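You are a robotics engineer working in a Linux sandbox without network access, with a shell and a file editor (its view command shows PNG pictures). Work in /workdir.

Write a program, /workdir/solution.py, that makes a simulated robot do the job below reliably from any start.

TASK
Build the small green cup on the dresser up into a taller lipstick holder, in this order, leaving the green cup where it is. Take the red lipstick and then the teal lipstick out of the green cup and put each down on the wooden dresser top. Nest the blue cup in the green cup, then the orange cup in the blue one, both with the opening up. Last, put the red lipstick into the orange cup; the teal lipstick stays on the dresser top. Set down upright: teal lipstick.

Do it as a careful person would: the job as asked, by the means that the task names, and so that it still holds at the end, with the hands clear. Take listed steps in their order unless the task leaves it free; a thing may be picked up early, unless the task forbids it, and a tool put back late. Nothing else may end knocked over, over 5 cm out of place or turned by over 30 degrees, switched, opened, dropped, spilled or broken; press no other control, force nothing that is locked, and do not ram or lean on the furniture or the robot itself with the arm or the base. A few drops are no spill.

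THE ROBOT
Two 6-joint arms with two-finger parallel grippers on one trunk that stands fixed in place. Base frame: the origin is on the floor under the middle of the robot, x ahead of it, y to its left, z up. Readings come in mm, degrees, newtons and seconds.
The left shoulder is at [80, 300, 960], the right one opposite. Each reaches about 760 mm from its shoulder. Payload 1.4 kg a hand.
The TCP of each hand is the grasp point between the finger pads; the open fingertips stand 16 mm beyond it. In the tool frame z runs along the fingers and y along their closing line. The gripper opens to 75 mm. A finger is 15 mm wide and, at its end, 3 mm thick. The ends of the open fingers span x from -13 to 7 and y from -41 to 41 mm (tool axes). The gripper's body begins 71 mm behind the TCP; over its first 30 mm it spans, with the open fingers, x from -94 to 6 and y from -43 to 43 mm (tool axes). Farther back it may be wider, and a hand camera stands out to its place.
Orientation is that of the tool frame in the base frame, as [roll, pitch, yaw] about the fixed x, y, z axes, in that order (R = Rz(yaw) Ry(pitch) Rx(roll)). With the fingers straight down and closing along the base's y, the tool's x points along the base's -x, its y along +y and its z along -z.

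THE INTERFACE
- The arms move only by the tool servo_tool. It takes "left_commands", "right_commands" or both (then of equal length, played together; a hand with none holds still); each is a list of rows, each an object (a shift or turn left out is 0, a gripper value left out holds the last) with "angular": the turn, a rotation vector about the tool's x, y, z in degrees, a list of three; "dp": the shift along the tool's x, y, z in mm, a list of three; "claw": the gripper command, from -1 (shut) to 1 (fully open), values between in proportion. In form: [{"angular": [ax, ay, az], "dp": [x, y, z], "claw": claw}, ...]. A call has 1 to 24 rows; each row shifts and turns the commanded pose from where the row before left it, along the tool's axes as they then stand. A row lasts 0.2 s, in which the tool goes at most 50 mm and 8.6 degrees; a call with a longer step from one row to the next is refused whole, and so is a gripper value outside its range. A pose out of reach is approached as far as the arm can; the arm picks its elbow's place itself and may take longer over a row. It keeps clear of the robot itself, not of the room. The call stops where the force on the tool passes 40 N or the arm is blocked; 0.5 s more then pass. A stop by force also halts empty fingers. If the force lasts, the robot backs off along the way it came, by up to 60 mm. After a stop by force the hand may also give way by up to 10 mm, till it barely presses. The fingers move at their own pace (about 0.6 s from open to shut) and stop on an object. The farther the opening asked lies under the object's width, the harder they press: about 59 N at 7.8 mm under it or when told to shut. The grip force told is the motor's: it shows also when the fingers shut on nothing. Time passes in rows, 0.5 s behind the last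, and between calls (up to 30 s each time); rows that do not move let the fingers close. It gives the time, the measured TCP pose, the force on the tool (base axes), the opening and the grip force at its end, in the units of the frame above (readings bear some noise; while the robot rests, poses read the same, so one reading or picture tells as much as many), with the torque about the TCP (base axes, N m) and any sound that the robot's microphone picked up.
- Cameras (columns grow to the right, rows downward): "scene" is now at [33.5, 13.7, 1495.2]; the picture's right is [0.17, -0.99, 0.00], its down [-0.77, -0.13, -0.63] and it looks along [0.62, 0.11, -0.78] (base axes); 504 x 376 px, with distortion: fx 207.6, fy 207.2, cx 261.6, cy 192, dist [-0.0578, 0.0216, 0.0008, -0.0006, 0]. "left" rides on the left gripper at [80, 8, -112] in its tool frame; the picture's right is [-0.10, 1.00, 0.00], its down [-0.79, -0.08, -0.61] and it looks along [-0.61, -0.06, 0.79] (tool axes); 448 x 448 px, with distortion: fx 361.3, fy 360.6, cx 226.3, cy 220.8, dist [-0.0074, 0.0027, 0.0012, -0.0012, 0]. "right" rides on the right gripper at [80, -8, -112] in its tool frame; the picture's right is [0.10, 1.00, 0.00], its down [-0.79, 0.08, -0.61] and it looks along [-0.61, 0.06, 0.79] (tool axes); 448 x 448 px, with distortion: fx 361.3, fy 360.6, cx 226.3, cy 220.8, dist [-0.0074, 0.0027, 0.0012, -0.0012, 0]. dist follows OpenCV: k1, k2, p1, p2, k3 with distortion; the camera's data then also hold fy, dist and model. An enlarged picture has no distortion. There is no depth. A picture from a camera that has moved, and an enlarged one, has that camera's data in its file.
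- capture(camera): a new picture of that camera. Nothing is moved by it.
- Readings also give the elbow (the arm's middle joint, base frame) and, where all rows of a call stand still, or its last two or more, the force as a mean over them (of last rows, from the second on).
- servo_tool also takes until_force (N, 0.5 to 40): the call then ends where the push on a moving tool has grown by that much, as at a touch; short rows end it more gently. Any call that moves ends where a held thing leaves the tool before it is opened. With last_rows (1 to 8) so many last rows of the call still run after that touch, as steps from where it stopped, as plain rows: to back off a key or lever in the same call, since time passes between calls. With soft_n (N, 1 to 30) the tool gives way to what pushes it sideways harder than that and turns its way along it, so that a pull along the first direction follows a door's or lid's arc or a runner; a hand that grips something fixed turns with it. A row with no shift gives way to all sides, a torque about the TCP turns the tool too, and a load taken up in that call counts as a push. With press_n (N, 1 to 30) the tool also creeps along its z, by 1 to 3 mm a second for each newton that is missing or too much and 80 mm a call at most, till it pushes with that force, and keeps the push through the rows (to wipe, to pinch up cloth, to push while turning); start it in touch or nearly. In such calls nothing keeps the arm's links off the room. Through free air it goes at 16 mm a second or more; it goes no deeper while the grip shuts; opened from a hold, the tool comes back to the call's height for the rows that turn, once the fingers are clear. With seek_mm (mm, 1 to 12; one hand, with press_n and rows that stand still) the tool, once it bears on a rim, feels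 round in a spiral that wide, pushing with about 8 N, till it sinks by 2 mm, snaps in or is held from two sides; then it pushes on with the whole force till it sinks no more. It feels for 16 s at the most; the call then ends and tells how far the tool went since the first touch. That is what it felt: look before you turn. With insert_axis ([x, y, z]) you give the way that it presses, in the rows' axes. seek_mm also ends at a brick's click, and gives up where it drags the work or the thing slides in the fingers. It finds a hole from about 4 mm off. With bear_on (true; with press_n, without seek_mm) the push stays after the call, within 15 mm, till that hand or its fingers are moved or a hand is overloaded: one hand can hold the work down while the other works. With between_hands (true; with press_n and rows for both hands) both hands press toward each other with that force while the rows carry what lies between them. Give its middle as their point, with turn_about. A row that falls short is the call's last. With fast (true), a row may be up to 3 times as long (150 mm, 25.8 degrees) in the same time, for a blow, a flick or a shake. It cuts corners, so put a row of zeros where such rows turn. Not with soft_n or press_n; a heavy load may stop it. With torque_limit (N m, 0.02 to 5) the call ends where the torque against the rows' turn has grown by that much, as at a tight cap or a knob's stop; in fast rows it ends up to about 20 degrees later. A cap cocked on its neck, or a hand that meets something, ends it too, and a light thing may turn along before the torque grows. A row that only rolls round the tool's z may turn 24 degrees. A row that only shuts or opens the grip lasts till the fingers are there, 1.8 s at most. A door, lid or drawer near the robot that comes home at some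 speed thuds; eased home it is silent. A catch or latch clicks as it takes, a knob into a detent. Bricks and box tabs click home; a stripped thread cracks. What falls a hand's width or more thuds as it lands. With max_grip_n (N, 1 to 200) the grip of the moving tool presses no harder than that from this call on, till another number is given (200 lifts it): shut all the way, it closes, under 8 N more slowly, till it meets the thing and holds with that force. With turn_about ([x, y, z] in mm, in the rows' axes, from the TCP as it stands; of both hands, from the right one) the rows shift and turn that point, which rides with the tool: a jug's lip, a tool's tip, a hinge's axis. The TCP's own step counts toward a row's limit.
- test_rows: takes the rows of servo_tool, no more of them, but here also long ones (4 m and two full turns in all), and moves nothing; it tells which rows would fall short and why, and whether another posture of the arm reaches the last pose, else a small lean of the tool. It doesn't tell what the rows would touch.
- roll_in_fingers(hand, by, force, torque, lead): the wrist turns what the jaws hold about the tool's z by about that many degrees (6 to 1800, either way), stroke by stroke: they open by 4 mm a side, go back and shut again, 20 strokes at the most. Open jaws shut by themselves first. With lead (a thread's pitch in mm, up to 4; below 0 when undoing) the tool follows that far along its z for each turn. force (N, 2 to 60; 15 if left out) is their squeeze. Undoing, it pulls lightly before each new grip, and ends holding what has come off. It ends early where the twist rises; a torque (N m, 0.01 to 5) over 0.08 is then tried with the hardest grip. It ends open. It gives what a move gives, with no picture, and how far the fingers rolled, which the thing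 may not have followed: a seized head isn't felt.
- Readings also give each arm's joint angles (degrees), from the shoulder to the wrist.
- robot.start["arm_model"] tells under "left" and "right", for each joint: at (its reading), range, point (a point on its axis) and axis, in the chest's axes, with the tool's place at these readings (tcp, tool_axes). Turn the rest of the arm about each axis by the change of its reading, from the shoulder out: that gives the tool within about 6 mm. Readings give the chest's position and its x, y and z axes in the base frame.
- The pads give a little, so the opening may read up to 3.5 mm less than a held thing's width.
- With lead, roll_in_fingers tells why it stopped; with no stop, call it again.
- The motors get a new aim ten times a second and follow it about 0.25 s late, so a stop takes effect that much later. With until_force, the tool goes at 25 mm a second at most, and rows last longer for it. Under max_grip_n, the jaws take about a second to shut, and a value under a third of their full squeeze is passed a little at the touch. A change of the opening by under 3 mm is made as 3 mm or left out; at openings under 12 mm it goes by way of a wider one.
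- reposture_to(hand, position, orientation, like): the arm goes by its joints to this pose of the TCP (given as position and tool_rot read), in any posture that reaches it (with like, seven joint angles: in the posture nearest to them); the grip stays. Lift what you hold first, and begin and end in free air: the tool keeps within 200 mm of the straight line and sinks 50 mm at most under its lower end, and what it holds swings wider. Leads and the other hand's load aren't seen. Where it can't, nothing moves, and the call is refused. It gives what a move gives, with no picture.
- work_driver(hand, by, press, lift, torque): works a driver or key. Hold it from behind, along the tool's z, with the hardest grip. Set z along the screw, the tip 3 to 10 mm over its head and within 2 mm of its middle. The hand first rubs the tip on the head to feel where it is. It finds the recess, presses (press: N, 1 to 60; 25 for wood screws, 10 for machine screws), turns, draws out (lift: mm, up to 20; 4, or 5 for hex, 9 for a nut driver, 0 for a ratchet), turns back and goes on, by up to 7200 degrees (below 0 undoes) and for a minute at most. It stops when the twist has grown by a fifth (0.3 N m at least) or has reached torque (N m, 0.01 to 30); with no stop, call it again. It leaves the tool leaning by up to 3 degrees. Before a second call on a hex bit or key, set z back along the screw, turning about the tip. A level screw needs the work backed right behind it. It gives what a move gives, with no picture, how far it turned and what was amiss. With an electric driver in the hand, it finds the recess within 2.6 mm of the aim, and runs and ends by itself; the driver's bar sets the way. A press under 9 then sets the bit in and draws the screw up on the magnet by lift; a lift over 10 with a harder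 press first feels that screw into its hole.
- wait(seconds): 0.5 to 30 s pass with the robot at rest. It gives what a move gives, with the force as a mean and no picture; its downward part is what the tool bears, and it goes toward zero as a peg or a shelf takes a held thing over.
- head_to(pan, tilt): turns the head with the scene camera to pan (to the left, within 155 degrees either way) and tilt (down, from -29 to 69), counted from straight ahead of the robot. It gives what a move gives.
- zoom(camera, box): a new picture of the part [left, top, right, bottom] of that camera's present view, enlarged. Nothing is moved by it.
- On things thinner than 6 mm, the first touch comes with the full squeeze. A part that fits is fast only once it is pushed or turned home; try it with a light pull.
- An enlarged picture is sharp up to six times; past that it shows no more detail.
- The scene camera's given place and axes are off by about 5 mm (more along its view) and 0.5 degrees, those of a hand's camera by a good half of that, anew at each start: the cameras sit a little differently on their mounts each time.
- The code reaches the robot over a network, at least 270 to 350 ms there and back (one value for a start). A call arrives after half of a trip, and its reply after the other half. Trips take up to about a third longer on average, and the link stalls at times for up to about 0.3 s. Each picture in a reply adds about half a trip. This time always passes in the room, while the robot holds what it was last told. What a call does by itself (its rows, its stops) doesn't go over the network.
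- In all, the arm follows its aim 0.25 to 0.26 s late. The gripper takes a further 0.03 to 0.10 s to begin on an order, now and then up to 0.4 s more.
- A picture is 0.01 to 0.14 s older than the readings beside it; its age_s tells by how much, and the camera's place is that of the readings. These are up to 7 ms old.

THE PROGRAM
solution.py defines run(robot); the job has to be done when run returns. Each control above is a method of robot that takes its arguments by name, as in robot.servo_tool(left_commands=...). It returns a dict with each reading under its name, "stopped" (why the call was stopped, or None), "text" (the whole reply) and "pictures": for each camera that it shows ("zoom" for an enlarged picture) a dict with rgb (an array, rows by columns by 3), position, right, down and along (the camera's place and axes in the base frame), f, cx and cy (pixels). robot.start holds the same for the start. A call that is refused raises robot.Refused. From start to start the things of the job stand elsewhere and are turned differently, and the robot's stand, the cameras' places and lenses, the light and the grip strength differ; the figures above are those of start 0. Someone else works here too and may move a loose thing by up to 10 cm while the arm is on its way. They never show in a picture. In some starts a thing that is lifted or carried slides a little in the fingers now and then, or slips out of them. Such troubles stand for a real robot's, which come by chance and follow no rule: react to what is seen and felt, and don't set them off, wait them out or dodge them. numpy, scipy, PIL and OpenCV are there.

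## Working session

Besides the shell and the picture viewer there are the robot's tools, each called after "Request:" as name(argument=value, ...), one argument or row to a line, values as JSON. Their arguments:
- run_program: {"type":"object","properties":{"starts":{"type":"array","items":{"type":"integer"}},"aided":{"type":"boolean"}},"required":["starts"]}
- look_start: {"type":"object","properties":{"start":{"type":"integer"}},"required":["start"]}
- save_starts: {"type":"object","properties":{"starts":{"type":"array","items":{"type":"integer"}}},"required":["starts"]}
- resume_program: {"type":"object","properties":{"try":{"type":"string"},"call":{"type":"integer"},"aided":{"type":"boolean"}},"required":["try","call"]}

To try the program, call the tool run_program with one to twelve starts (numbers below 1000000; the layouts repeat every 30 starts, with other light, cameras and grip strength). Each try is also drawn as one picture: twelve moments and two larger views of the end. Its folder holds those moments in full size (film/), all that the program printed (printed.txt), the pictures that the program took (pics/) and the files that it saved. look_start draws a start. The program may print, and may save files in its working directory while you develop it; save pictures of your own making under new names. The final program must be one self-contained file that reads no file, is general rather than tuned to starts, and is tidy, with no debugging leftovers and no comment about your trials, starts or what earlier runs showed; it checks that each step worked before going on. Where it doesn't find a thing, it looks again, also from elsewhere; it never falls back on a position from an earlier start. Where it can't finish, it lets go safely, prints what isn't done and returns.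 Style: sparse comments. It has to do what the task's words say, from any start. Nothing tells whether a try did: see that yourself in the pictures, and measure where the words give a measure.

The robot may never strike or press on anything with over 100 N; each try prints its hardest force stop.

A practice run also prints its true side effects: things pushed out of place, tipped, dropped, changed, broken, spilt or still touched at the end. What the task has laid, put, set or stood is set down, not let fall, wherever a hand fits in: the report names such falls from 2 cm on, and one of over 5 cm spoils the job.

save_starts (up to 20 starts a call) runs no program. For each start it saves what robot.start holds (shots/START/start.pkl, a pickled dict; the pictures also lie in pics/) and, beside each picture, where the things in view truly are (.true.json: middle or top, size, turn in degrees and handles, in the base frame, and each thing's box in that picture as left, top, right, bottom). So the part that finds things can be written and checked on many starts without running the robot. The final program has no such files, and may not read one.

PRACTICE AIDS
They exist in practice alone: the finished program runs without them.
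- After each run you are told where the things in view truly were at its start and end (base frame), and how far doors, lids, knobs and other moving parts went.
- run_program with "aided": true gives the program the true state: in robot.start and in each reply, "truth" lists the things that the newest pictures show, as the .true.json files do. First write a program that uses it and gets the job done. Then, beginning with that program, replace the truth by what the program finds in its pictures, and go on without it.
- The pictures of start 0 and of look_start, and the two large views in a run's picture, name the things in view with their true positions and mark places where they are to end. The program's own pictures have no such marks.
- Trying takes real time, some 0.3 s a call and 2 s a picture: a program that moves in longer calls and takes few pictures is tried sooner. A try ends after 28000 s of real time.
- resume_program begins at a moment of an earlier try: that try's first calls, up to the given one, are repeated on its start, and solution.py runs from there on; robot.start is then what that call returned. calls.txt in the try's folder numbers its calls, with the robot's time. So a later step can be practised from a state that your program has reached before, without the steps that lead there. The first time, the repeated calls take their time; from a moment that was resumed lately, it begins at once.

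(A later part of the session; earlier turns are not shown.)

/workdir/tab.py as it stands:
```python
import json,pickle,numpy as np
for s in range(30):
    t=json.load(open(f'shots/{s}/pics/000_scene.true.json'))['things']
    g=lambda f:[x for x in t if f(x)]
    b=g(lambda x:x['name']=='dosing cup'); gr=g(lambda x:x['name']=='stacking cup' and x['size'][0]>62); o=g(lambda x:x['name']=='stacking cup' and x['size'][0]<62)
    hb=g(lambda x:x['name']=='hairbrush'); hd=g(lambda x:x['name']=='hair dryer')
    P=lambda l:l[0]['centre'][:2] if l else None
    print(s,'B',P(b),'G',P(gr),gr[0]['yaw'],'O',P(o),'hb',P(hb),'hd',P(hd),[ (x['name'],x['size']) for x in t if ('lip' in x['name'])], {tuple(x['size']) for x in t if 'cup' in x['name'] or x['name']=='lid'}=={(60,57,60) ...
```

Request:
run_program(
  starts=[0],
  aided=true,
)

```text
start 0: the program crashed; ended at 1 s after 1 calls; force stops 0; side effects: none; picture: runs/004_start0/film.png
truly, at the start (base frame, mm): dressing counter top [630.0, -50.0, 840.0], turned -90.0 degrees; dosing cup middle [667.0, 269.0, 870.0], turned -137.0 degrees; stacking cup middle [649.0, 127.0, 865.0], turned -119.0 degrees; stacking cup middle [586.0, -38.0, 865.0], turned -26.0 degrees; hairbrush middle [610.0, -298.0, 854.0], turned -10.0 degrees; face cloth middle [630.0, 421.0, 846.0], its own corners [[546.0, 477.0, 843.0], [546.0, 473.0, 849.0], [723.0, 449.0, 849.0], [723.0, 453.0, 843.0]], 53% lying open; lid middle [639.0, 133.0, 897.0], turned -119.0 degrees; lid middle [659.0, 121.0, 897.0], turned -119.0 degrees; dresser left top drawer middle [724.0, 517.0, 723.0], slid to 0.0 (shut 0.0, open 335.0); hair dryer middle [857.0, -188.0, 876.0], turned -90.0 degrees; dresser middle top drawer middle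 [724.0, -50.0, 723.0], slid to 0.0 (shut 0.0, open 335.0); bottle steriliser middle [847.0, 341.0, 945.0], turned -102.0 degrees
truly, at the end (base frame, mm): dressing counter top [630.0, -50.0, 840.0], turned -90.0 degrees; dosing cup middle [667.0, 269.0, 870.0], turned -137.0 degrees; stacking cup middle [649.0, 127.0, 865.0], turned -119.0 degrees; stacking cup middle [586.0, -38.0, 865.0], turned -26.0 degrees; hairbrush middle [610.0, -298.0, 854.0], turned -10.0 degrees; face cloth middle [630.0, 421.0, 846.0], its own corners [[546.0, 477.0, 843.0], [546.0, 473.0, 849.0], [723.0, 449.0, 849.0], [723.0, 453.0, 843.0]], 53% lying open; lid middle [639.0, 133.0, 897.0], turned -119.0 degrees; lid middle [659.0, 121.0, 897.0], turned -119.0 degrees; dresser left top drawer middle [724.0, 517.0, 723.0], slid to 0.0 (shut 0.0, open 335.0); hair dryer middle [857.0, -188.0, 876.0], turned -90.0 degrees; dresser middle top drawer middle [724.0, -50.0, 723.0], slid to 0.0 (shut 0.0, open 335.0); bottle steriliser middle [847.0, 341.0, 945.0], turned -102.0 degrees
truly, parts that move: dresser left top drawer slides from 0 (shut) to 335 (open) mm: 0 at the start, 0 to 0 on the way, 0 at the end; dresser middle top drawer slides from 0 (shut) to 335 (open) mm: 0 at the start, 0 to 0 on the way, 0 at the end
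{'name': 'hairbrush', 'centre': [610.0, -298.0, 854.0], 'size': [72.0, 204.0, 28.0], 'yaw': -10.0, 'tilt': 0, 'foot_top_z': [840.0, 868.0]}, {'name': 'face cloth', 'centre': [630.0, 421.0, 846.0], 'corners': [[714.0, 364.0, 843.0], [723.0, 453.0, 843.0], [546.0, 477.0, 843.0], [535.0, 388.0, 843.0]], 'top_z': 851.0, 'own_corners': [[546.0, 477.0, 843.0], [546.0, 473.0, 849.0], [723.0, 449.0, 849.0], [723.0, 453.0, 843.0]], 'lies_open': 0.53}, {'name': 'lid', 'centre': [639.0, 133.0, 897.0], 'size': [21.0, 21.0, 48.0], 'yaw': -119.0, 'tilt': 0, 'foot_top_z': [873.0, 921.0]}, {'name': 'lid', 'centre': [659.0, 121.0, 897.0], 'size': [21.0, 21.0, 48.0], 'yaw': -119.0, 'tilt': 0, 'foot_top_z': [873.0, 921.0]}, {'name': 'dresser left top drawer', 'centre': [724.0, 517.0, 723.0], 'handles': [[519.0, 517.0, 757.0]], 'moves': 'slides', 'axis': [-1.0, 0.0, 0.0], 'now': 0.0, 'shut_open': [0.0, 335.0]}, {'name': 'hair dryer', 'centre': [857.0, -188.0, 876.0], 'size': [185.0, 188.0, 71.0], 'yaw': -90.0, 'tilt': 1, 'foot_top_z': [838.0, 914.0], 'handles': [[900.0, -140.0, 858.0]]}, {'name': 'dresser middle top drawer', 'centre': [724.0, -50.0, 723.0], 'handles': [[519.0, -50.0, 757.0]], 'moves': 'slides', 'axis': [-1.0, 0.0, 0.0], 'now': 0.0, 'shut_open': [0.0, 335.0]}, {'name': 'bottle steriliser', 'centre': [847.0, 341.0, 945.0], 'size': [188.0, 194.0, 210.0], 'yaw': -102.0, 'tilt': 0, 'foot_top_z': [840.0, 1050.0]}]
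clock: 1.2
left_position: [398.2, 300.9, 885.3]
left_tool_rot: [-179.6, 0.4, -180.0]
left_force: [0.1, -0.8, 0.0]
left_torque: [-0.01, 0.03, 0.0]
left_opening: 74.9
left_grip_force: 0.0
left_joint angles: [-0.3, 26.6, 0.0, 93.3, 59.7, 89.6, -0.3]
left_elbow: [197.8, 300.9, 1196.1]
right_position: [395.8, -300.8, 884.7]
right_tool_rot: [179.7, -0.2, 180.0]
right_force: [0.2, -0.4, -0.4]
right_torque: [-0.04, -0.02, -0.01]
right_opening: 74.9
right_grip_force: 0.1
right_joint angles: [-0.3, 26.7, 0.0, 93.4, 60.0, 89.7, -0.3]
right_elbow: [199.2, -300.9, 1196.1]
chest position: [0.1, 0.2, 959.9]
chest axes: [[1.0, 0.0, 0.0], [0.0, 1.0, 0.0], [0.0, 0.0, 1.0]]
head pan, tilt: [5.0, 47.9]
dict_keys([])
Traceback (most recent call last):
  File "solution.py", line 6, in run
    p=r['pictures']['scene']
      ~~~~~~~~~~~~~^^^^^^^^^
KeyError: 'scene'
```

```bash
cd /workdir; sed -i "s/tuple(x\['size'\])/tuple(x.get('size',()))/" tab.py; python3 tab.py
cat > solution.py <<'E'
import numpy as np
def run(robot):
    r=robot.head_to(pan=5,tilt=48)
    r=robot.capture(camera='scene')
    print(r['text']); print(r['pictures'].keys())
    p=r['pictures']['scene']
    for t in r['truth']:
        if 'cup' in t['name']:
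            q=np.array(t['centre'])-p['position']
            cx=p['cx']+p['f']*(q@p['right'])/(q@p['along']); cy=p['cy']+p['f']*(q@p['down'])/(q@p['along'])
            z=robot.zoom(camera='scene',box=[int(cx-30),int(cy-25),int(cx+30),int(cy+25)])
            print({k:(v.shape if k=='rgb' else v) for k,v in z['pictures']['zoom'].items()})
            print(z['text'])
    z=robot.zoom(camera='scene',box=[170,120,350,250])
    print({k:(v.shape if k=='rgb' else v) for k,v in z['pictures']['zoom'].items()})
    r=robot.servo_tool(left_commands=[{'dp':[0,0,-40]}]*4,right_commands=[{'dp':[0,0,-40]}]*4)
    print(r['text']); print(r['pictures'].keys()); print(r.keys())
    r=robot.test_rows(left_commands=[{'dp':[-200,-200,0]},{'dp':[0,0,100]},{'dp':[-100,0,0]}])
    print({k:v for k,v in r.items() if k!='truth'})
E
```

```text
0 B [667.0, 269.0] G [649.0, 127.0] -119.0 O [586.0, -38.0] hb [610.0, -298.0] hd [857.0, -188.0] [] True
1 B [672.0, 114.0] G [560.0, 77.0] 3.0 O [571.0, -65.0] hb [610.0, -348.0] hd [857.0, -238.0] [] TrueTraceback (most recent call last):
  File "/workdir/tab.py", line 8, in <module>
    print(s,'B',P(b),'G',P(gr),gr[0]['yaw'],'O',P(o),'hb',P(hb),'hd',P(hd),[ (x['name'],x['size']) for x in t if ('lip' in x['name'])], {tuple(x.get('size',())) for x in t if 'cup' in x['name'] or x['name']=='lid'}=={(60,57,60),(66,63,51),(58,55,51),(21,21,48)})
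                                                                                        ~^^^^^^^^
KeyError: 'size'
```

Request:
run_program(
  starts=[0],
  aided=true,
)

```text
start 0: the program ran to its end; ended at 6 s after 8 calls; force stops 0; side effects: none; picture: runs/005_start0/film.png
truly, at the start (base frame, mm): dressing counter top [630.0, -50.0, 840.0], turned -90.0 degrees; dosing cup middle [667.0, 269.0, 870.0], turned -137.0 degrees; stacking cup middle [649.0, 127.0, 865.0], turned -119.0 degrees; stacking cup middle [586.0, -38.0, 865.0], turned -26.0 degrees; hairbrush middle [610.0, -298.0, 854.0], turned -10.0 degrees; face cloth middle [630.0, 421.0, 846.0], its own corners [[546.0, 477.0, 843.0], [546.0, 473.0, 849.0], [723.0, 449.0, 849.0], [723.0, 453.0, 843.0]], 53% lying open; lid middle [639.0, 133.0, 897.0], turned -119.0 degrees; lid middle [659.0, 121.0, 897.0], turned -119.0 degrees; dresser left top drawer middle [724.0, 517.0, 723.0], slid to 0.0 (shut 0.0, open 335.0); hair dryer middle [857.0, -188.0, 876.0], turned -90.0 degrees; dresser middle top drawer middle [724.0, -50.0, 723.0], slid to 0.0 (shut 0.0, open 335.0); bottle steriliser middle [847.0, 341.0, 945.0], turned -102.0 degrees
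truly, at the end (base frame, mm): lipstick middle [659.0, 121.0, 880.0], turned -119.0 degrees; dressing counter top [630.0, -50.0, 840.0], turned -90.0 degrees; dosing cup middle [667.0, 269.0, 870.0], turned -137.0 degrees; stacking cup middle [649.0, 127.0, 865.0], turned -119.0 degrees; stacking cup middle [586.0, -38.0, 865.0], turned -26.0 degrees; hairbrush middle [610.0, -298.0, 854.0], turned -10.0 degrees; face cloth middle [630.0, 421.0, 846.0], its own corners [[546.0, 477.0, 843.0], [546.0, 473.0, 849.0], [723.0, 449.0, 849.0], [723.0, 453.0, 843.0]], 53% lying open; lid middle [639.0, 133.0, 897.0], turned -119.0 degrees; lid middle [659.0, 121.0, 897.0], turned -119.0 degrees; steriliser button middle [745.0, 334.0, 866.0], slid to -0.0 (shut 0.0, open 3.0); face cloth middle [630.0, 631.0, 846.0], its own corners [[534.0, 663.0, 843.0], [535.0, 660.0, 849.0], [712.0, 683.0, 849.0], [711.0, 686.0, 843.0]], 53% lying open
truly, parts that move: dresser left top drawer slides from 0 (shut) to 335 (open) mm: 0 at the start, 0 to 0 on the way, 0 at the end; dresser middle top drawer slides from 0 (shut) to 335 (open) mm: 0 at the start, 0 to 0 on the way, 0 at the end; steriliser button slides from 0 (shut) to 3 (open) mm: -0 at the start, -0 to -0 on the way, -0 at the end
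3.6, 'cy': 158.0, 'age_s': 0.042, 'rgb': (376, 504, 3)}
7.47 times; it has an f, cx and cy of its own
{'position': array([  37.2,    7.3, 1499.3]), 'right': array([ 0.0874, -0.9962,  0.    ]), 'down': array([-0.7414, -0.065 , -0.6679]), 'along': array([ 0.6654,  0.0583, -0.7442]), 'f': 571.5, 'cx': 256.1, 'cy': 208.1, 'age_s': 0.037, 'rgb': (376, 504, 3)}
clock: 5.2
left_position: [396.7, 301.0, 1010.5]
left_tool_rot: [-179.6, 0.6, 180.0]
left_force: [2.7, 0.3, 0.7]
left_torque: [0.02, 0.0, 0.02]
left_opening: 74.9
left_grip_force: 0.0
left_joint angles: [-0.3, 25.0, 0.0, 66.9, 87.6, 89.6, -0.3]
left_elbow: [192.0, 300.8, 1199.0]
left hand out of reach, approached as far as the arm can: row 4 (row 4: joint 4 at its end (1 is at the shoulder); short by 35.0 mm and 0.0 degrees)
right_position: [396.3, -301.4, 1006.6]
right_tool_rot: [179.7, -0.3, 179.9]
right_force: [-2.7, -0.6, -1.1]
right_torque: [0.03, -0.02, -0.05]
right_opening: 74.9
right_grip_force: 0.1
right_joint angles: [-0.4, 25.6, 0.0, 67.1, 87.7, 89.7, -0.3]
right_elbow: [194.0, -301.1, 1197.9]
right hand out of reach, approached as far as the arm can: row 4 (row 4: joint 4 at its end (1 is at the shoulder); short by 36.0 mm and 0.0 degrees)
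left joints allow a turn about the tool's z of: [120.0, -120.0]
right joints allow a turn about the tool's z of: [120.0, -120.0]
chest position: [0.1, 0.2, 959.9]
chest axes: [[1.0, 0.0, 0.0], [0.0, 1.0, 0.0], [0.0, 0.0, 1.0]]
head pan, tilt: [5.0, 48.1]
dict_keys([])
dict_keys(['stopped', 'text', 'clock', 'left_position', 'left_tool_rot', 'left_force', 'left_torque', 'left_opening', 'left_grip_force', 'left_joint angles', 'left_elbow', 'left hand out of reach, approached as far as the arm can', 'right_position', 'right_tool_rot', 'right_force', 'right_torque', 'right_opening', 'right_grip_force', 'right_joint angles', 'right_elbow', 'right hand out of reach, approached as far as the arm can', "left joints allow a turn about the tool's z of", "right joints allow a turn about the tool's z of", 'chest position', 'chest axes', 'head pan, tilt', 'truth', 'pictures'])
{'stopped': None, 'text': 'left hand would fall short: row 1, 2, 3 (row 1: joint 4 at its end (1 is at the shoulder); short by 271.0 mm and 0.0 degrees; no clear posture reaches the last pose from here)', 'left hand would fall short': 'row 1, 2, 3 (row 1: joint 4 at its end (1 is at the shoulder); short by 271.0 mm and 0.0 degrees; no clear posture reaches the last pose from here)', 'pictures': {}}
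```

```bash
cd /workdir; sed -i "s/(x\['name'\],x\['size'\])/(x['name'],x.get('size'),x.get('centre'))/; s/'lip' in/'lipst' in/" tab.py; python3 tab.py; ls -R runs/005_start0; cat runs/005_start0/calls.txt; cat runs/005_start0/printed.txt | head -30 | cut -c1-400; python3 - <<'E'
import cv2,glob,numpy as np
fs=sorted(glob.glob('/workdir/runs/005_start0/pics/*zoom*.png'))
ims=[cv2.imread(f) for f in fs]; print([i.shape for i in ims])
cv2.imwrite('/workdir/pics/z.png',np.vstack([np.hstack(ims[:2]),np.hstack(ims[2:4])]))
E
```

```text
0 B [667.0, 269.0] G [649.0, 127.0] -119.0 O [586.0, -38.0] hb [610.0, -298.0] hd [857.0, -188.0] [] True
1 B [672.0, 114.0] G [560.0, 77.0] 3.0 O [571.0, -65.0] hb [610.0, -348.0] hd [857.0, -238.0] [] True
2 B [574.0, 247.0] G [664.0, 136.0] -169.0 O [630.0, -126.0] hb [610.0, -298.0] hd [857.0, -188.0] [] True
3 B [555.0, 155.0] G [604.0, 45.0] 24.0 O [563.0, -79.0] hb [560.0, -348.0] hd [807.0, -238.0] [] True
4 B [546.0, 276.0] G [586.0, 109.0] 30.0 O [543.0, -91.0] hb [560.0, -298.0] hd [807.0, -188.0] [] True
5 B [483.0, 94.0] G [483.0, -34.0] -85.0 O [512.0, -129.0] hb [510.0, -348.0] hd [757.0, -238.0] [] True
6 B [529.0, 188.0] G [534.0, 69.0] -29.0 O [605.0, -187.0] hb [560.0, -348.0] hd [807.0, -238.0] [] True
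7 B [559.0, 75.0] G [517.0, -8.0] 99.0 O [523.0, -141.0] hb [510.0, -398.0] hd [757.0, -288.0] [] True
8 B [526.0, 115.0] G [638.0, 72.0] 156.0 O [562.0, -171.0] hb [560.0, -348.0] hd [807.0, -238.0] [] True
9 B [604.0, 215.0] G [647.0, 5.0] 167.0 O [554.0, -212.0] hb [610.0, -398.0] hd [857.0, -288.0] [] True
10 B [548.0, 231.0] G [537.0, 130.0] -45.0 O [527.0, -129.0] hb [560.0, -348.0] hd [807.0, -238.0] [] True
11 B [558.0, 240.0] G [556.0, 40.0] 44.0 O [627.0, -171.0] hb [560.0, -348.0] hd [807.0, -238.0] [] True
12 B [683.0, 99.0] G [559.0, -64.0] 82.0 O [670.0, -200.0] hb [610.0, -398.0] hd [857.0, -288.0] [] True
13 B [679.0, 233.0] G [688.0, -8.0] 19.0 O [596.0, -197.0] hb [610.0, -348.0] hd [857.0, -238.0] [] True
14 B [658.0, 254.0] G [692.0, 24.0] 17.0 O [556.0, -74.0] hb [610.0, -298.0] hd [857.0, -188.0] [] True
15 B [528.0, 319.0] G [625.0, 51.0] 142.0 O [636.0, -123.0] hb [560.0, -298.0] hd [807.0, -188.0] [] True
16 B [659.0, 191.0] G [657.0, 59.0] -6.0 O [638.0, -72.0] hb [610.0, -298.0] hd [857.0, -188.0] [] True
17 B [595.0, 163.0] G [643.0, 20.0] 88.0 O [596.0, -114.0] hb [560.0, -348.0] hd [807.0, -238.0] [] True
18 B [604.0, 262.0] G [618.0, 15.0] -34.0 O [622.0, -87.0] hb [560.0, -348.0] hd [807.0, -238.0] [] True
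19 B [532.0, 253.0] G [530.0, -94.0] 132.0 O [634.0, -147.0] hb [560.0, -348.0] hd [807.0, -238.0] [] True
20 B [523.0, 240.0] G [573.0, 47.0] 112.0 O [649.0, -84.0] hb [560.0, -348.0] hd [807.0, -238.0] [] True
21 B [544.0, 261.0] G [557.0, 150.0] 90.0 O [568.0, -117.0] hb [560.0, -298.0] hd [807.0, -188.0] [] True
22 B [572.0, 193.0] G [575.0, -27.0] -12.0 O [516.0, -209.0] hb [560.0, -398.0] hd [807.0, -288.0] [] True
23 B [579.0, 251.0] G [683.0, 59.0] -13.0 O [583.0, -78.0] hb [610.0, -348.0] hd [857.0, -238.0] [] True
24 B [603.0, 136.0] G [657.0, -19.0] -119.0 O [646.0, -122.0] hb [610.0, -398.0] hd [857.0, -288.0] [] True
25 B [548.0, 197.0] G [501.0, 102.0] -3.0 O [494.0, -155.0] hb [510.0, -348.0] hd [757.0, -238.0] [] True
26 B [552.0, 245.0] G [657.0, 126.0] 12.0 O [614.0, -105.0] hb [560.0, -348.0] hd [807.0, -238.0] [] True
27 B [601.0, 148.0] G [618.0, 50.0] 23.0 O [552.0, -88.0] hb [560.0, -348.0] hd [807.0, -238.0] [] True
28 B [561.0, 27.0] G [669.0, -44.0] 116.0 O [585.0, -137.0] hb [610.0, -398.0] hd [857.0, -288.0] [] True
29 B [566.0, 194.0] G [573.0, 45.0] -33.0 O [620.0, -154.0] hb [560.0, -348.0] hd [807.0, -238.0] [] True
runs/005_start0:
calls.txt
film
film.png
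pics
printed.txt
solution.py

runs/005_start0/film:
00_0s.png
01_0s.png
02_0s.png
03_2s.png
04_2s.png
05_2s.png
06_2s.png
07_2s.png
08_2s.png
09_6s.png
10_6s.png
11_6s.png

runs/005_start0/pics:
000_left.json
000_left.png
000_right.json
000_right.png
000_scene.json
000_scene.png
002_scene.json
002_scene.png
003_zoom.json
003_zoom.png
004_zoom.json
004_zoom.png
005_zoom.json
005_zoom.png
006_zoom.json
006_zoom.png
1 1.2 s head_to
2 1.6 s capture
3 2.0 s zoom
4 2.5 s zoom
5 3.0 s zoom
6 3.4 s zoom
7 5.2 s servo_tool
8 5.5 s test_rows
taken
dict_keys(['scene'])
{'position': array([  37.2,    7.3, 1499.3]), 'right': array([ 0.0874, -0.9962,  0.    ]), 'down': array([-0.7414, -0.065 , -0.6679]), 'along': array([ 0.6654,  0.0583, -0.7442]), 'f': 1543.9, 'cx': 608.8, 'cy': 301.2, 'age_s': 0.021, 'rgb': (376, 504, 3)}
7.44 times; it has an f, cx and cy of its own
{'position': array([  37.2,    7.3, 1499.3]), 'right': array([ 0.0874, -0.9962,  0.    ]), 'down': array([-0.7414, -0.065 , -0.6679]), 'along': array([ 0.6654,  0.0583, -0.7442]), 'f': 1551.8, 'cx': 369.0, 'cy': 256.0, 'age_s': 0.04, 'rgb': (376, 504, 3)}
7.47 times; it has an f, cx and cy of its own
{'position': array([  37.2,    7.3, 1499.3]), 'right': array([ 0.0874, -0.9962,  0.    ]), 'down': array([-0.7414, -0.065 , -0.6679]), 'along': array([ 0.6654,  0.0583, -0.7442]), 'f': 1551.8, 'cx': 83.6, 'cy': 158.0, 'age_s': 0.042, 'rgb': (376, 504, 3)}
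7.47 times; it has an f, cx and cy of its own
{'position': array([  37.2,    7.3, 1499.3]), 'right': array([ 0.0874, -0.9962,  0.    ]), 'down': array([-0.7414, -0.065 , -0.6679]), 'along': array([ 0.6654,  0.0583, -0.7442]), 'f': 571.5, 'cx': 256.1, 'cy': 208.1, 'age_s': 0.037, 'rgb': (376, 504, 3)}
clock: 5.2
left_position: [396.7, 301.0, 1010.5]
left_tool_rot: [-179.6, 0.6, 180.0]
left_force: [2.7, 0.3, 0.7]
left_torque: [0.02, 0.0, 0.02]
left_opening: 74.9
left_grip_force: 0.0
left_joint angles: [-0.3, 25.0, 0.0, 66.9, 87.6, 89.6, -0.3]
left_elbow: [192.0, 300.8, 1199.0]
left hand out of reach, approached as far as the arm can: row 4 (row 4: joint 4 at its end (1 is at the shoulder); short by 35.0 mm and 0.0 degrees)
right_position: [396.3, -301.4, 1006.6]
right_tool_rot: [179.7, -0.3, 179.9]
right_force: [-2.7, -0.6, -1.1]
right_torque: [0.03, -0.02, -0.05]
right_opening: 74.9
right_grip_force: 0.1
right_joint angles: [-0.4, 25.6, 0.0, 67.1, 87.7, 89.7, -0.3]
right_elbow: [194.0, -301.1, 1197.9]
right hand out of reach, approached as far as the arm can: row 4 (row 4: joint 4 at its end (1 is at the shoulder); short by 36.0 mm and 0.0 degrees)
left joints allow a turn about the tool's z of: [120.0, -120.0]
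right joints allow a turn about the tool's z of: [120.0, -120.0]
[(376, 504, 3), (376, 504, 3), (376, 504, 3), (376, 504, 3)]
```

View /workdir/pics/z.png

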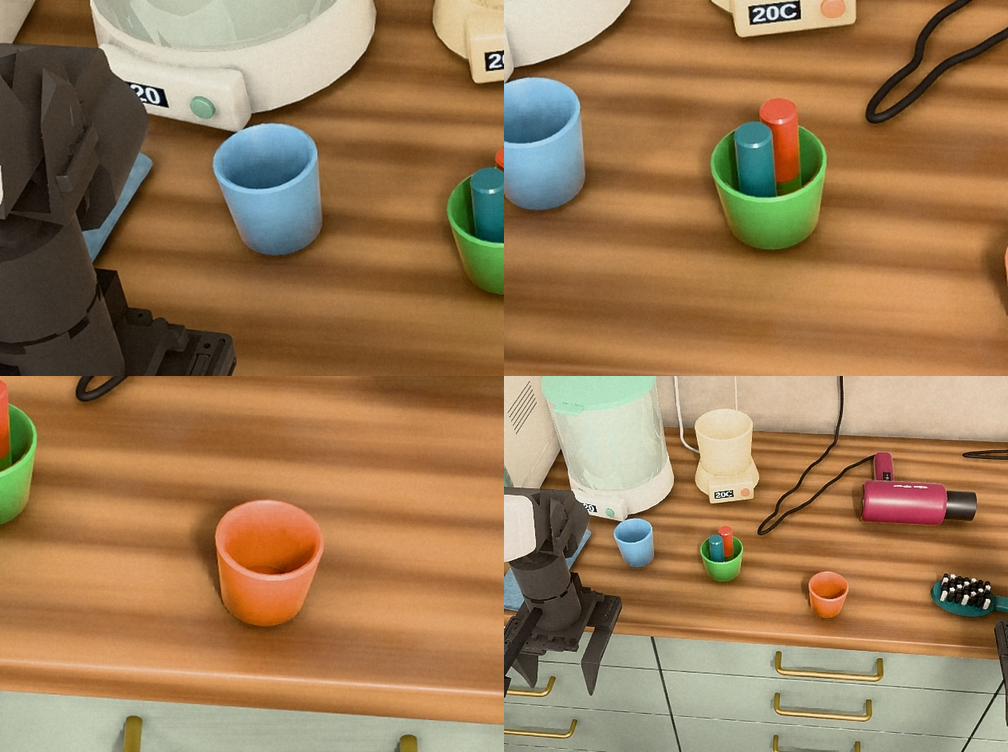

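View /workdir/runs/005_start0/film.png

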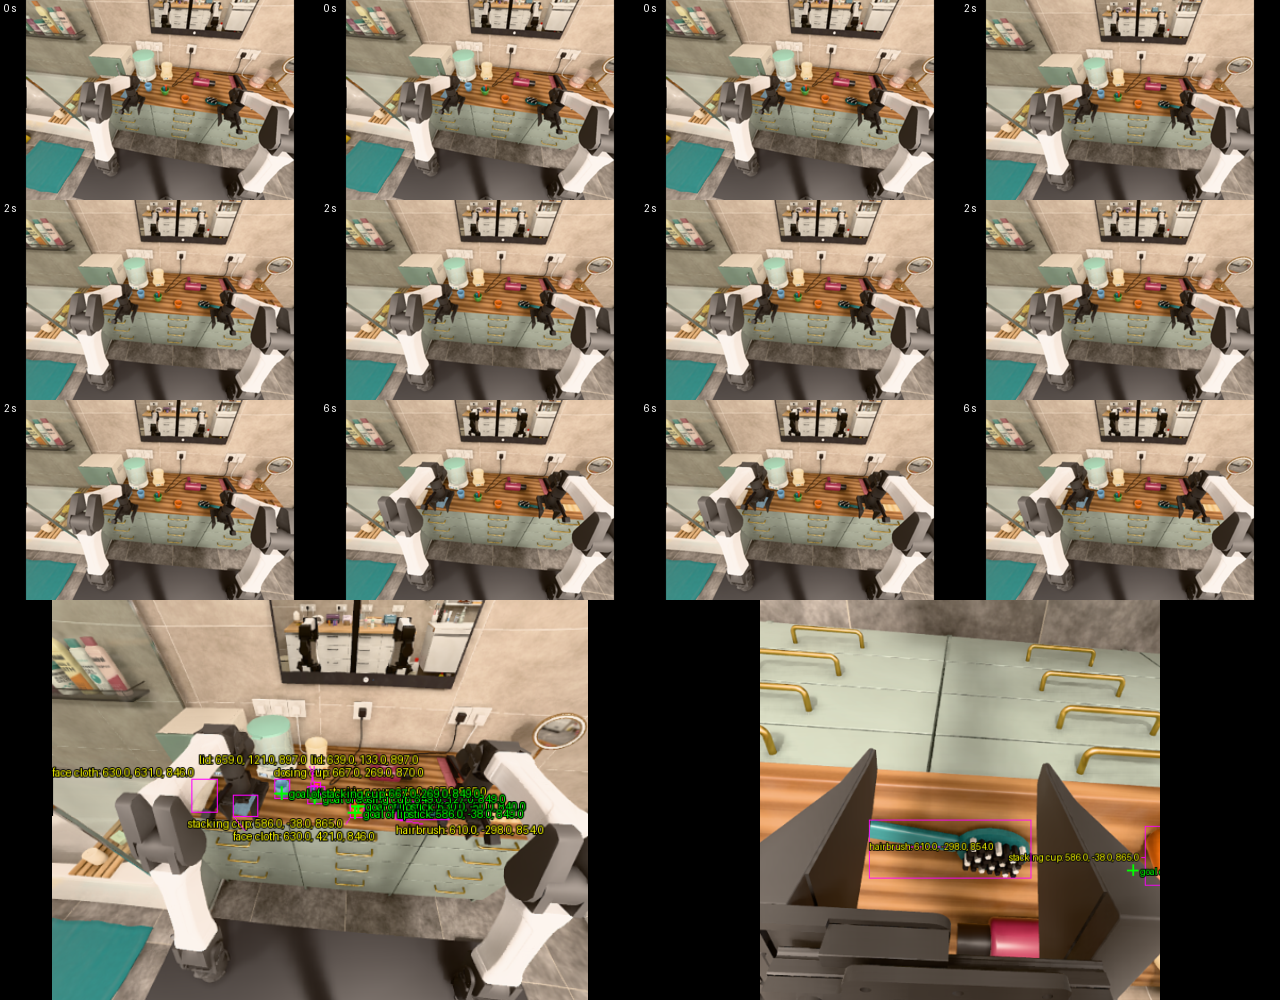

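```bash
mkdir -p /workdir/dev; cd /workdir/dev; cat > kin.py <<'E'
import numpy as np
from scipy.spatial.transform import Rotation as Rot
Z=np.array([0.,0.,1.])
def unit(v): v=np.asarray(v,float); return v/np.linalg.norm(v,axis=-1,keepdims=True)
def rotvec(v): return Rot.from_rotvec(v).as_matrix()
def tool_axes(azimuth,tilt):
    a,t=np.radians(azimuth),np.radians(tilt)
    z=np.array([np.cos(a)*np.sin(t),np.sin(a)*np.sin(t),-np.cos(t)])
    y=np.array([-np.sin(a),np.cos(a),0.])
    return np.column_stack([np.cross(y,z),y,z])
class Kin:
    def __init__(s,m,chest):
        use=[0,1,3,4,5,6]
        s.use=use
        s.at=np.array(m['at'])[use]; s.range=np.array(m['range'])[use]
        s.pt=np.array(m['point'])[use]+chest; s.ax=unit(np.array(m['axis'])[use])
        s.p0=np.array(m['tcp'])+chest; s.R0=Rot.from_matrix(np.array(m['tool_axes']).T).as_matrix()
    def fk(s,q):
        R=np.eye(3); t=np.zeros(3); pts=[]; axs=[]
        for i in range(6):
            pts.append(R@s.pt[i]+t); axs.append(R@s.ax[i])
            Ri=rotvec(s.ax[i]*np.radians(q[i]-s.at[i]))
            t=R@(s.pt[i]-Ri@s.pt[i])+t; R=R@Ri
        return R@s.p0+t,R@s.R0,np.array(pts),np.array(axs)
    def ik(s,p,R,q=None):
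        q=np.array(s.at if q is None else q,float)
        for it in range(60):
            pp,RR,pts,axs=s.fk(q)
            e=np.r_[p-pp,200*Rot.from_matrix(R@RR.T).as_rotvec()]
            if np.linalg.norm(e)<0.05: return q
            J=np.vstack([np.cross(axs,pp-pts).T,200*axs.T])
            dq=np.degrees(J.T@np.linalg.solve(J@J.T+25*np.eye(6),e))
            q=q+dq*min(1,20/np.abs(dq).max())
            q[2]=max(q[2],16)
        return None
E
python3 - <<'E'
import sys; sys.path.insert(0,'/workdir/dev')
from kin import *
import pickle
d=pickle.load(open('/workdir/shots/0/start.pkl','rb'))
K={h:Kin(d['arm_model'][h],np.array(d['chest position'])) for h in ('left','right')}
print(K['left'].fk([-0.3, 25.0, 66.9, 87.6, 89.6, -0.3])[0])
for P in ([692,24,905],[657,126,905],[620,40,905],[560,77,905],[483,-34,905]):
    print(P)
    for h in K:
        row=[]
        for az in range(-120,121,15):
            best=None
            for t in range(0,91,5):
                q=K[h].ik(np.array(P,float),tool_axes(az,t))
                if q is not None and q[2]>36 and (q>K[h].range[:,0]+3).all() and (q<K[h].range[:,1]-3).all(): best=t;break
            row.append(f'{az}:{best if best is not None else "-"}')
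        print('  ',h,' '.join(row))
E
```

```text
[ 396.63092942  301.03432343 1010.38199685]
[692, 24, 905]
   left -120:- -105:- -90:- -75:90 -60:70 -45:65 -30:60 -15:60 0:65 15:75 30:- 45:- 60:- 75:- 90:- 105:- 120:-
   right -120:- -105:- -90:- -75:- -60:- -45:- -30:- -15:90 0:70 15:65 30:65 45:70 60:75 75:- 90:- 105:- 120:-
[657, 126, 905]
   left -120:- -105:- -90:- -75:70 -60:55 -45:45 -30:45 -15:40 0:45 15:45 30:55 45:75 60:- 75:- 90:- 105:- 120:-
   right -120:- -105:- -90:- -75:- -60:- -45:- -30:- -15:- 0:- 15:80 30:75 45:75 60:80 75:- 90:- 105:- 120:-
[620, 40, 905]
   left -120:- -105:- -90:80 -75:60 -60:50 -45:45 -30:40 -15:40 0:45 15:50 30:65 45:- 60:- 75:- 90:- 105:- 120:-
   right -120:- -105:- -90:- -75:- -60:- -45:- -30:85 -15:65 0:55 15:50 30:50 45:50 60:55 75:65 90:85 105:- 120:-
[560, 77, 905]
   left -120:- -105:- -90:50 -75:35 -60:30 -45:25 -30:25 -15:25 0:25 15:30 30:35 45:55 60:- 75:- 90:- 105:- 120:-
   right -120:- -105:- -90:- -75:- -60:- -45:- -30:85 -15:65 0:50 15:45 30:45 45:45 60:45 75:50 90:65 105:85 120:-
[483, -34, 905]
   left -120:- -105:45 -90:30 -75:25 -60:25 -45:25 -30:25 -15:25 0:25 15:30 30:45 45:- 60:- 75:- 90:- 105:- 120:-
   right -120:- -105:- -90:- -75:0 -60:- -45:25 -30:20 -15:15 0:15 15:15 30:15 45:15 60:15 75:15 90:15 105:20 120:-
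```

```bash
cd /workdir/dev; cat > exp1.py <<'E'
import pickle
def pose(r,h): return np.array(r[h+'_position']),Rot.from_euler('xyz',r[h+'_tool_rot'],degrees=True).as_matrix()
def rows_to(p0,R0,p1,R1,step=30,turn=7):
    rv=Rot.from_matrix(R0.T@R1).as_rotvec()
    n=int(max(1,np.ceil(np.linalg.norm(p1-p0)/step),np.ceil(np.degrees(np.linalg.norm(rv))/turn)))
    return [{'dp':((R0@rotvec(rv*i/n)).T@(p1-p0)/n).tolist(),'angular':np.degrees(rv/n).tolist()} for i in range(n)]
def run(robot):
    r=robot.start; h='left'
    cp,cR=pose(r,h); log=[]
    def go(p,R,**k):
        nonlocal cp,cR,r
        p=np.array(p,float)
        rows=rows_to(cp,cR,p,R)
        for i in range(0,len(rows),24): r=robot.servo_tool(left_commands=rows[i:i+24],**k)
        cp,cR=p,R
        mp,mR=pose(r,h)
        print('cmd',p.round(1),'err',(mp-p).round(1),np.degrees(Rot.from_matrix(mR@R.T).as_rotvec()).round(1),'F',r['left_force'],r['stopped'],[k for k in r if 'reach' in k],r['clock'])
    def shot(n=70):
        c=robot.capture(camera='scene')['pictures']['scene']
        mp,mR=pose(r,h); q=mp+mR@[-10,0,-90]-c['position']
        u=c['cx']+c['f']*(q@c['right'])/(q@c['along']); v=c['cy']+c['f']*(q@c['down'])/(q@c['along'])
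        z=robot.zoom(camera='scene',box=[int(u-n*1.33),int(v-n),int(u+n*1.33),int(v+n)])
        log.append((mp,mR,z['pictures']['zoom'],r['left_opening']))
    robot.head_to(pan=10,tilt=50)
    go([398,300,990],cR)
    go([450,100,1050],tool_axes(-30,45))
    for i in range(3): go(cp,cR)
    for d in ([1,0,0],[1,0,0],[1,0,0],[1,0,0],[-1,0,0],[-1,0,0],[-1,0,0],[-1,0,0],[0,2,0],[0,2,0],[0,2,0],[0,-2,0],[0,-2,0],[0,-2,0],[0,0,2],[0,0,2],[0,0,2],[0,0,-2],[0,0,-2],[0,0,-2],[0,0,-2],[0,0,-2]):
        go(cp+d,cR)
    r=robot.wait(seconds=2); print(pose(r,h)[0]-cp)
    go([400,-20,1080],tool_axes(-90,90)); shot()
    go([400,-20,1080],tool_axes(-90,90)@rotvec([0,0,np.radians(45)])); shot()
    go([400,-20,1080],tool_axes(-90,90)@rotvec([0,0,np.radians(-45)])); shot()
    r=robot.servo_tool(left_commands=[{'claw':-0.4}]); shot()
    pickle.dump(log,open('log.pkl','wb'))
E
cat kin.py exp1.py > ../solution.py
```

```text
(no output)
```

Request:
run_program(
  starts=[0],
)

```text
start 0: the program ran to its end; ended at 47 s after 41 calls; force stops 0; side effects: none; picture: runs/006_start0/film.png
truly, at the start (base frame, mm): dressing counter top [630.0, -50.0, 840.0], turned -90.0 degrees; dosing cup middle [667.0, 269.0, 870.0], turned -137.0 degrees; stacking cup middle [649.0, 127.0, 865.0], turned -119.0 degrees; stacking cup middle [586.0, -38.0, 865.0], turned -26.0 degrees; hairbrush middle [610.0, -298.0, 854.0], turned -10.0 degrees; face cloth middle [630.0, 421.0, 846.0], its own corners [[546.0, 477.0, 843.0], [546.0, 473.0, 849.0], [723.0, 449.0, 849.0], [723.0, 453.0, 843.0]], 53% lying open; lid middle [639.0, 133.0, 897.0], turned -119.0 degrees; lid middle [659.0, 121.0, 897.0], turned -119.0 degrees; dresser left top drawer middle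 [724.0, 517.0, 723.0], slid to 0.0 (shut 0.0, open 335.0); hair dryer middle [857.0, -188.0, 876.0], turned -90.0 degrees; dresser middle top drawer middle [724.0, -50.0, 723.0], slid to 0.0 (shut 0.0, open 335.0); bottle steriliser middle [847.0, 341.0, 945.0], turned -102.0 degrees
truly, at the end (base frame, mm): dosing cup middle [667.0, 269.0, 870.0], turned -137.0 degrees; stacking cup middle [649.0, 127.0, 865.0], turned -119.0 degrees; stacking cup middle [586.0, -38.0, 865.0], turned -26.0 degrees; hairbrush middle [610.0, -298.0, 854.0], turned -10.0 degrees; hair dryer middle [857.0, -188.0, 876.0], turned -90.0 degrees; dresser middle top drawer middle [724.0, -50.0, 723.0], slid to 0.0 (shut 0.0, open 335.0)
truly, parts that move: dresser left top drawer slides from 0 (shut) to 335 (open) mm: 0 at the start, 0 to 0 on the way, 0 at the end; dresser middle top drawer slides from 0 (shut) to 335 (open) mm: 0 at the start, 0 to 0 on the way, 0 at the end
0.] err [ 0.5 -0.7 -4.4] [0.  0.9 0.2] F [2.0, -1.1, 1.0] None [] 7.3
cmd [ 450.  100. 1050.] err [ 0.5 -0.7 -4.4] [0.  0.9 0.2] F [2.8, -1.3, 0.7] None [] 8.3
cmd [ 451.  100. 1050.] err [-0.2 -0.3 -4.5] [0.1 0.9 0.1] F [0.5, 0.4, -0.3] None [] 9.3
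cmd [ 452.  100. 1050.] err [-1.1 -0.3 -4.5] [0.1 0.9 0.1] F [-1.2, 1.2, -1.8] None [] 10.3
cmd [ 453.  100. 1050.] err [-2.1 -0.3 -4.4] [0.1 0.9 0.1] F [-1.3, 0.6, -1.6] None [] 11.3
cmd [ 454.  100. 1050.] err [-1.9 -0.2 -1.9] [-0.   0.5  0.2] F [-1.4, 1.5, -1.8] None [] 12.3
cmd [ 453.  100. 1050.] err [-0.9 -0.2 -1.8] [-0.   0.5  0.2] F [-0.8, 1.3, -1.5] None [] 13.3
cmd [ 452.  100. 1050.] err [-0.1 -0.4 -1.7] [-0.   0.5  0.1] F [1.6, -1.0, 0.6] None [] 14.3
cmd [ 451.  100. 1050.] err [ 0.9 -0.4 -1.7] [-0.   0.5  0.1] F [0.8, -1.1, 0.4] None [] 15.3
cmd [ 450.  100. 1050.] err [ 1.7 -1.1 -1.6] [-0.   0.5  0.1] F [3.7, -1.3, 1.5] None [] 16.4
cmd [ 450.  102. 1050.] err [ 1.6 -1.7 -1.7] [0.  0.5 0.1] F [3.6, -1.6, 1.8] None [] 17.4
cmd [ 450.  104. 1050.] err [ 1.1 -2.  -2.4] [0.2 0.6 0.1] F [4.0, -2.7, 2.0] None [] 18.4
cmd [ 450.  106. 1050.] err [-0.2 -2.2 -3.7] [0.3 0.6 0.1] F [4.1, -2.8, 2.6] None [] 19.4
cmd [ 450.  104. 1050.] err [-0.4 -0.6 -3.9] [0.3 0.7 0.1] F [2.3, -1.9, 1.6] None [] 20.4
cmd [ 450.  102. 1050.] err [-1.   0.2 -3.8] [ 0.3  0.7 -0.1] F [-1.1, 0.7, -0.5] None [] 21.5
cmd [ 450.  100. 1050.] err [-1.2  1.7 -3.8] [0.4 0.7 0. ] F [-0.6, 0.8, -1.8] None [] 22.5
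cmd [ 450.  100. 1052.] err [-0.6  1.4 -3.9] [ 0.3  0.4 -0.1] F [-3.5, 2.2, -3.3] None [] 23.5
cmd [ 450.  100. 1054.] err [ 0.3  0.6 -2.3] [ 0.1  0.2 -0.1] F [-3.7, 1.9, -3.2] None [] 24.6
cmd [ 450.  100. 1056.] err [ 0.7  0.5 -1.1] [ 0.  -0.  -0.1] F [-2.9, 2.5, -3.1] None [] 25.5
cmd [ 450.  100. 1054.] err [0.7 0.4 0.9] [-0.1 -0.1 -0.1] F [-0.7, 1.3, -0.5] None [] 26.6
cmd [ 450.  100. 1052.] err [0.5 0.2 2.5] [ 0.  -0.  -0.2] F [1.3, 0.3, 1.7] None [] 27.6
cmd [ 450.  100. 1050.] err [-0.2  0.5  0.4] [ 0.2  0.3 -0.1] F [0.1, -0.1, 1.4] None [] 28.6
cmd [ 450.  100. 1048.] err [-0.4  0.6  0.4] [ 0.2  0.3 -0.1] F [3.1, -0.8, 2.2] None [] 29.6
cmd [ 450.  100. 1046.] err [0.  1.2 0.4] [ 0.2  0.3 -0.1] F [4.6, -1.8, 3.6] None [] 30.6
[-0.1  0.6  0.4]
cmd [ 400.  -20. 1080.] err [2.1 2.8 4.4] [-0.  -0.3  0.7] F [-2.6, 0.8, 3.2] None [] 36.4
cmd [ 400.  -20. 1080.] err [ 2.2  0.4 -2.5] [ 0.3  1.  -0.3] F [4.1, -2.2, 0.3] None [] 39.5
cmd [ 400.  -20. 1080.] err [-2.8 -0.6  0.4] [ 0.4 -0.3 -0. ] F [-5.2, 1.5, -0.3] None [] 43.9
```

```bash
cd /workdir/dev; ls ../runs/006_start0; head -4 ../runs/006_start0/printed.txt; python3 - <<'E'
import pickle,cv2,numpy as np
L=pickle.load(open('/workdir/runs/006_start0/log.pkl','rb'))
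out=[]
for p,R,c,o in L:
    im=cv2.resize(c['rgb'][...,::-1].copy(),None,fx=1.8,fy=1.8,interpolation=cv2.INTER_CUBIC)
    im=(255*(im/255.)**0.6).astype(np.uint8)
    def pr(X):
        q=p+R@np.array(X,float)-c['position']; return (int(1.8*(c['cx']+c['f']*(q@c['right'])/(q@c['along']))),int(1.8*(c['cy']+c['f']*(q@c['down'])/(q@c['along']))))
    for x in range(-100,121,20):
        for z in range(-200,21,20):
            cv2.circle(im,pr([x,0,z]),2,(0,0,255) if x==0 or z==0 else (0,255,255),-1)
    cv2.circle(im,pr([80,8,-112]),5,(255,0,0),2)
    out.append(im)
cv2.imwrite('/workdir/pics/z.png',np.vstack([np.hstack(out[:2]),np.hstack(out[2:4])]))
E
```

```text
calls.txt
film
film.png
log.pkl
pics
printed.txt
solution.py
cmd [398. 300. 990.] err [ 0.4  0.5 -2.9] [ 0.   0.4 -0. ] F [2.2, 0.6, -0.6] None [] 2.8
cmd [ 450.  100. 1050.] err [ 0.7 -0.4 -4.5] [0.1 1.  0.2] F [0.6, 0.4, -1.5] None [] 5.2
cmd [ 450.  100. 1050.] err [ 0.6 -0.6 -4.4] [0.  0.9 0.2] F [2.7, 0.1, 0.4] None [] 6.3
cmd [ 450.  100. 1050.] err [ 0.5 -0.7 -4.4] [0.  0.9 0.2] F [2.0, -1.1, 1.0] None [] 7.3
```

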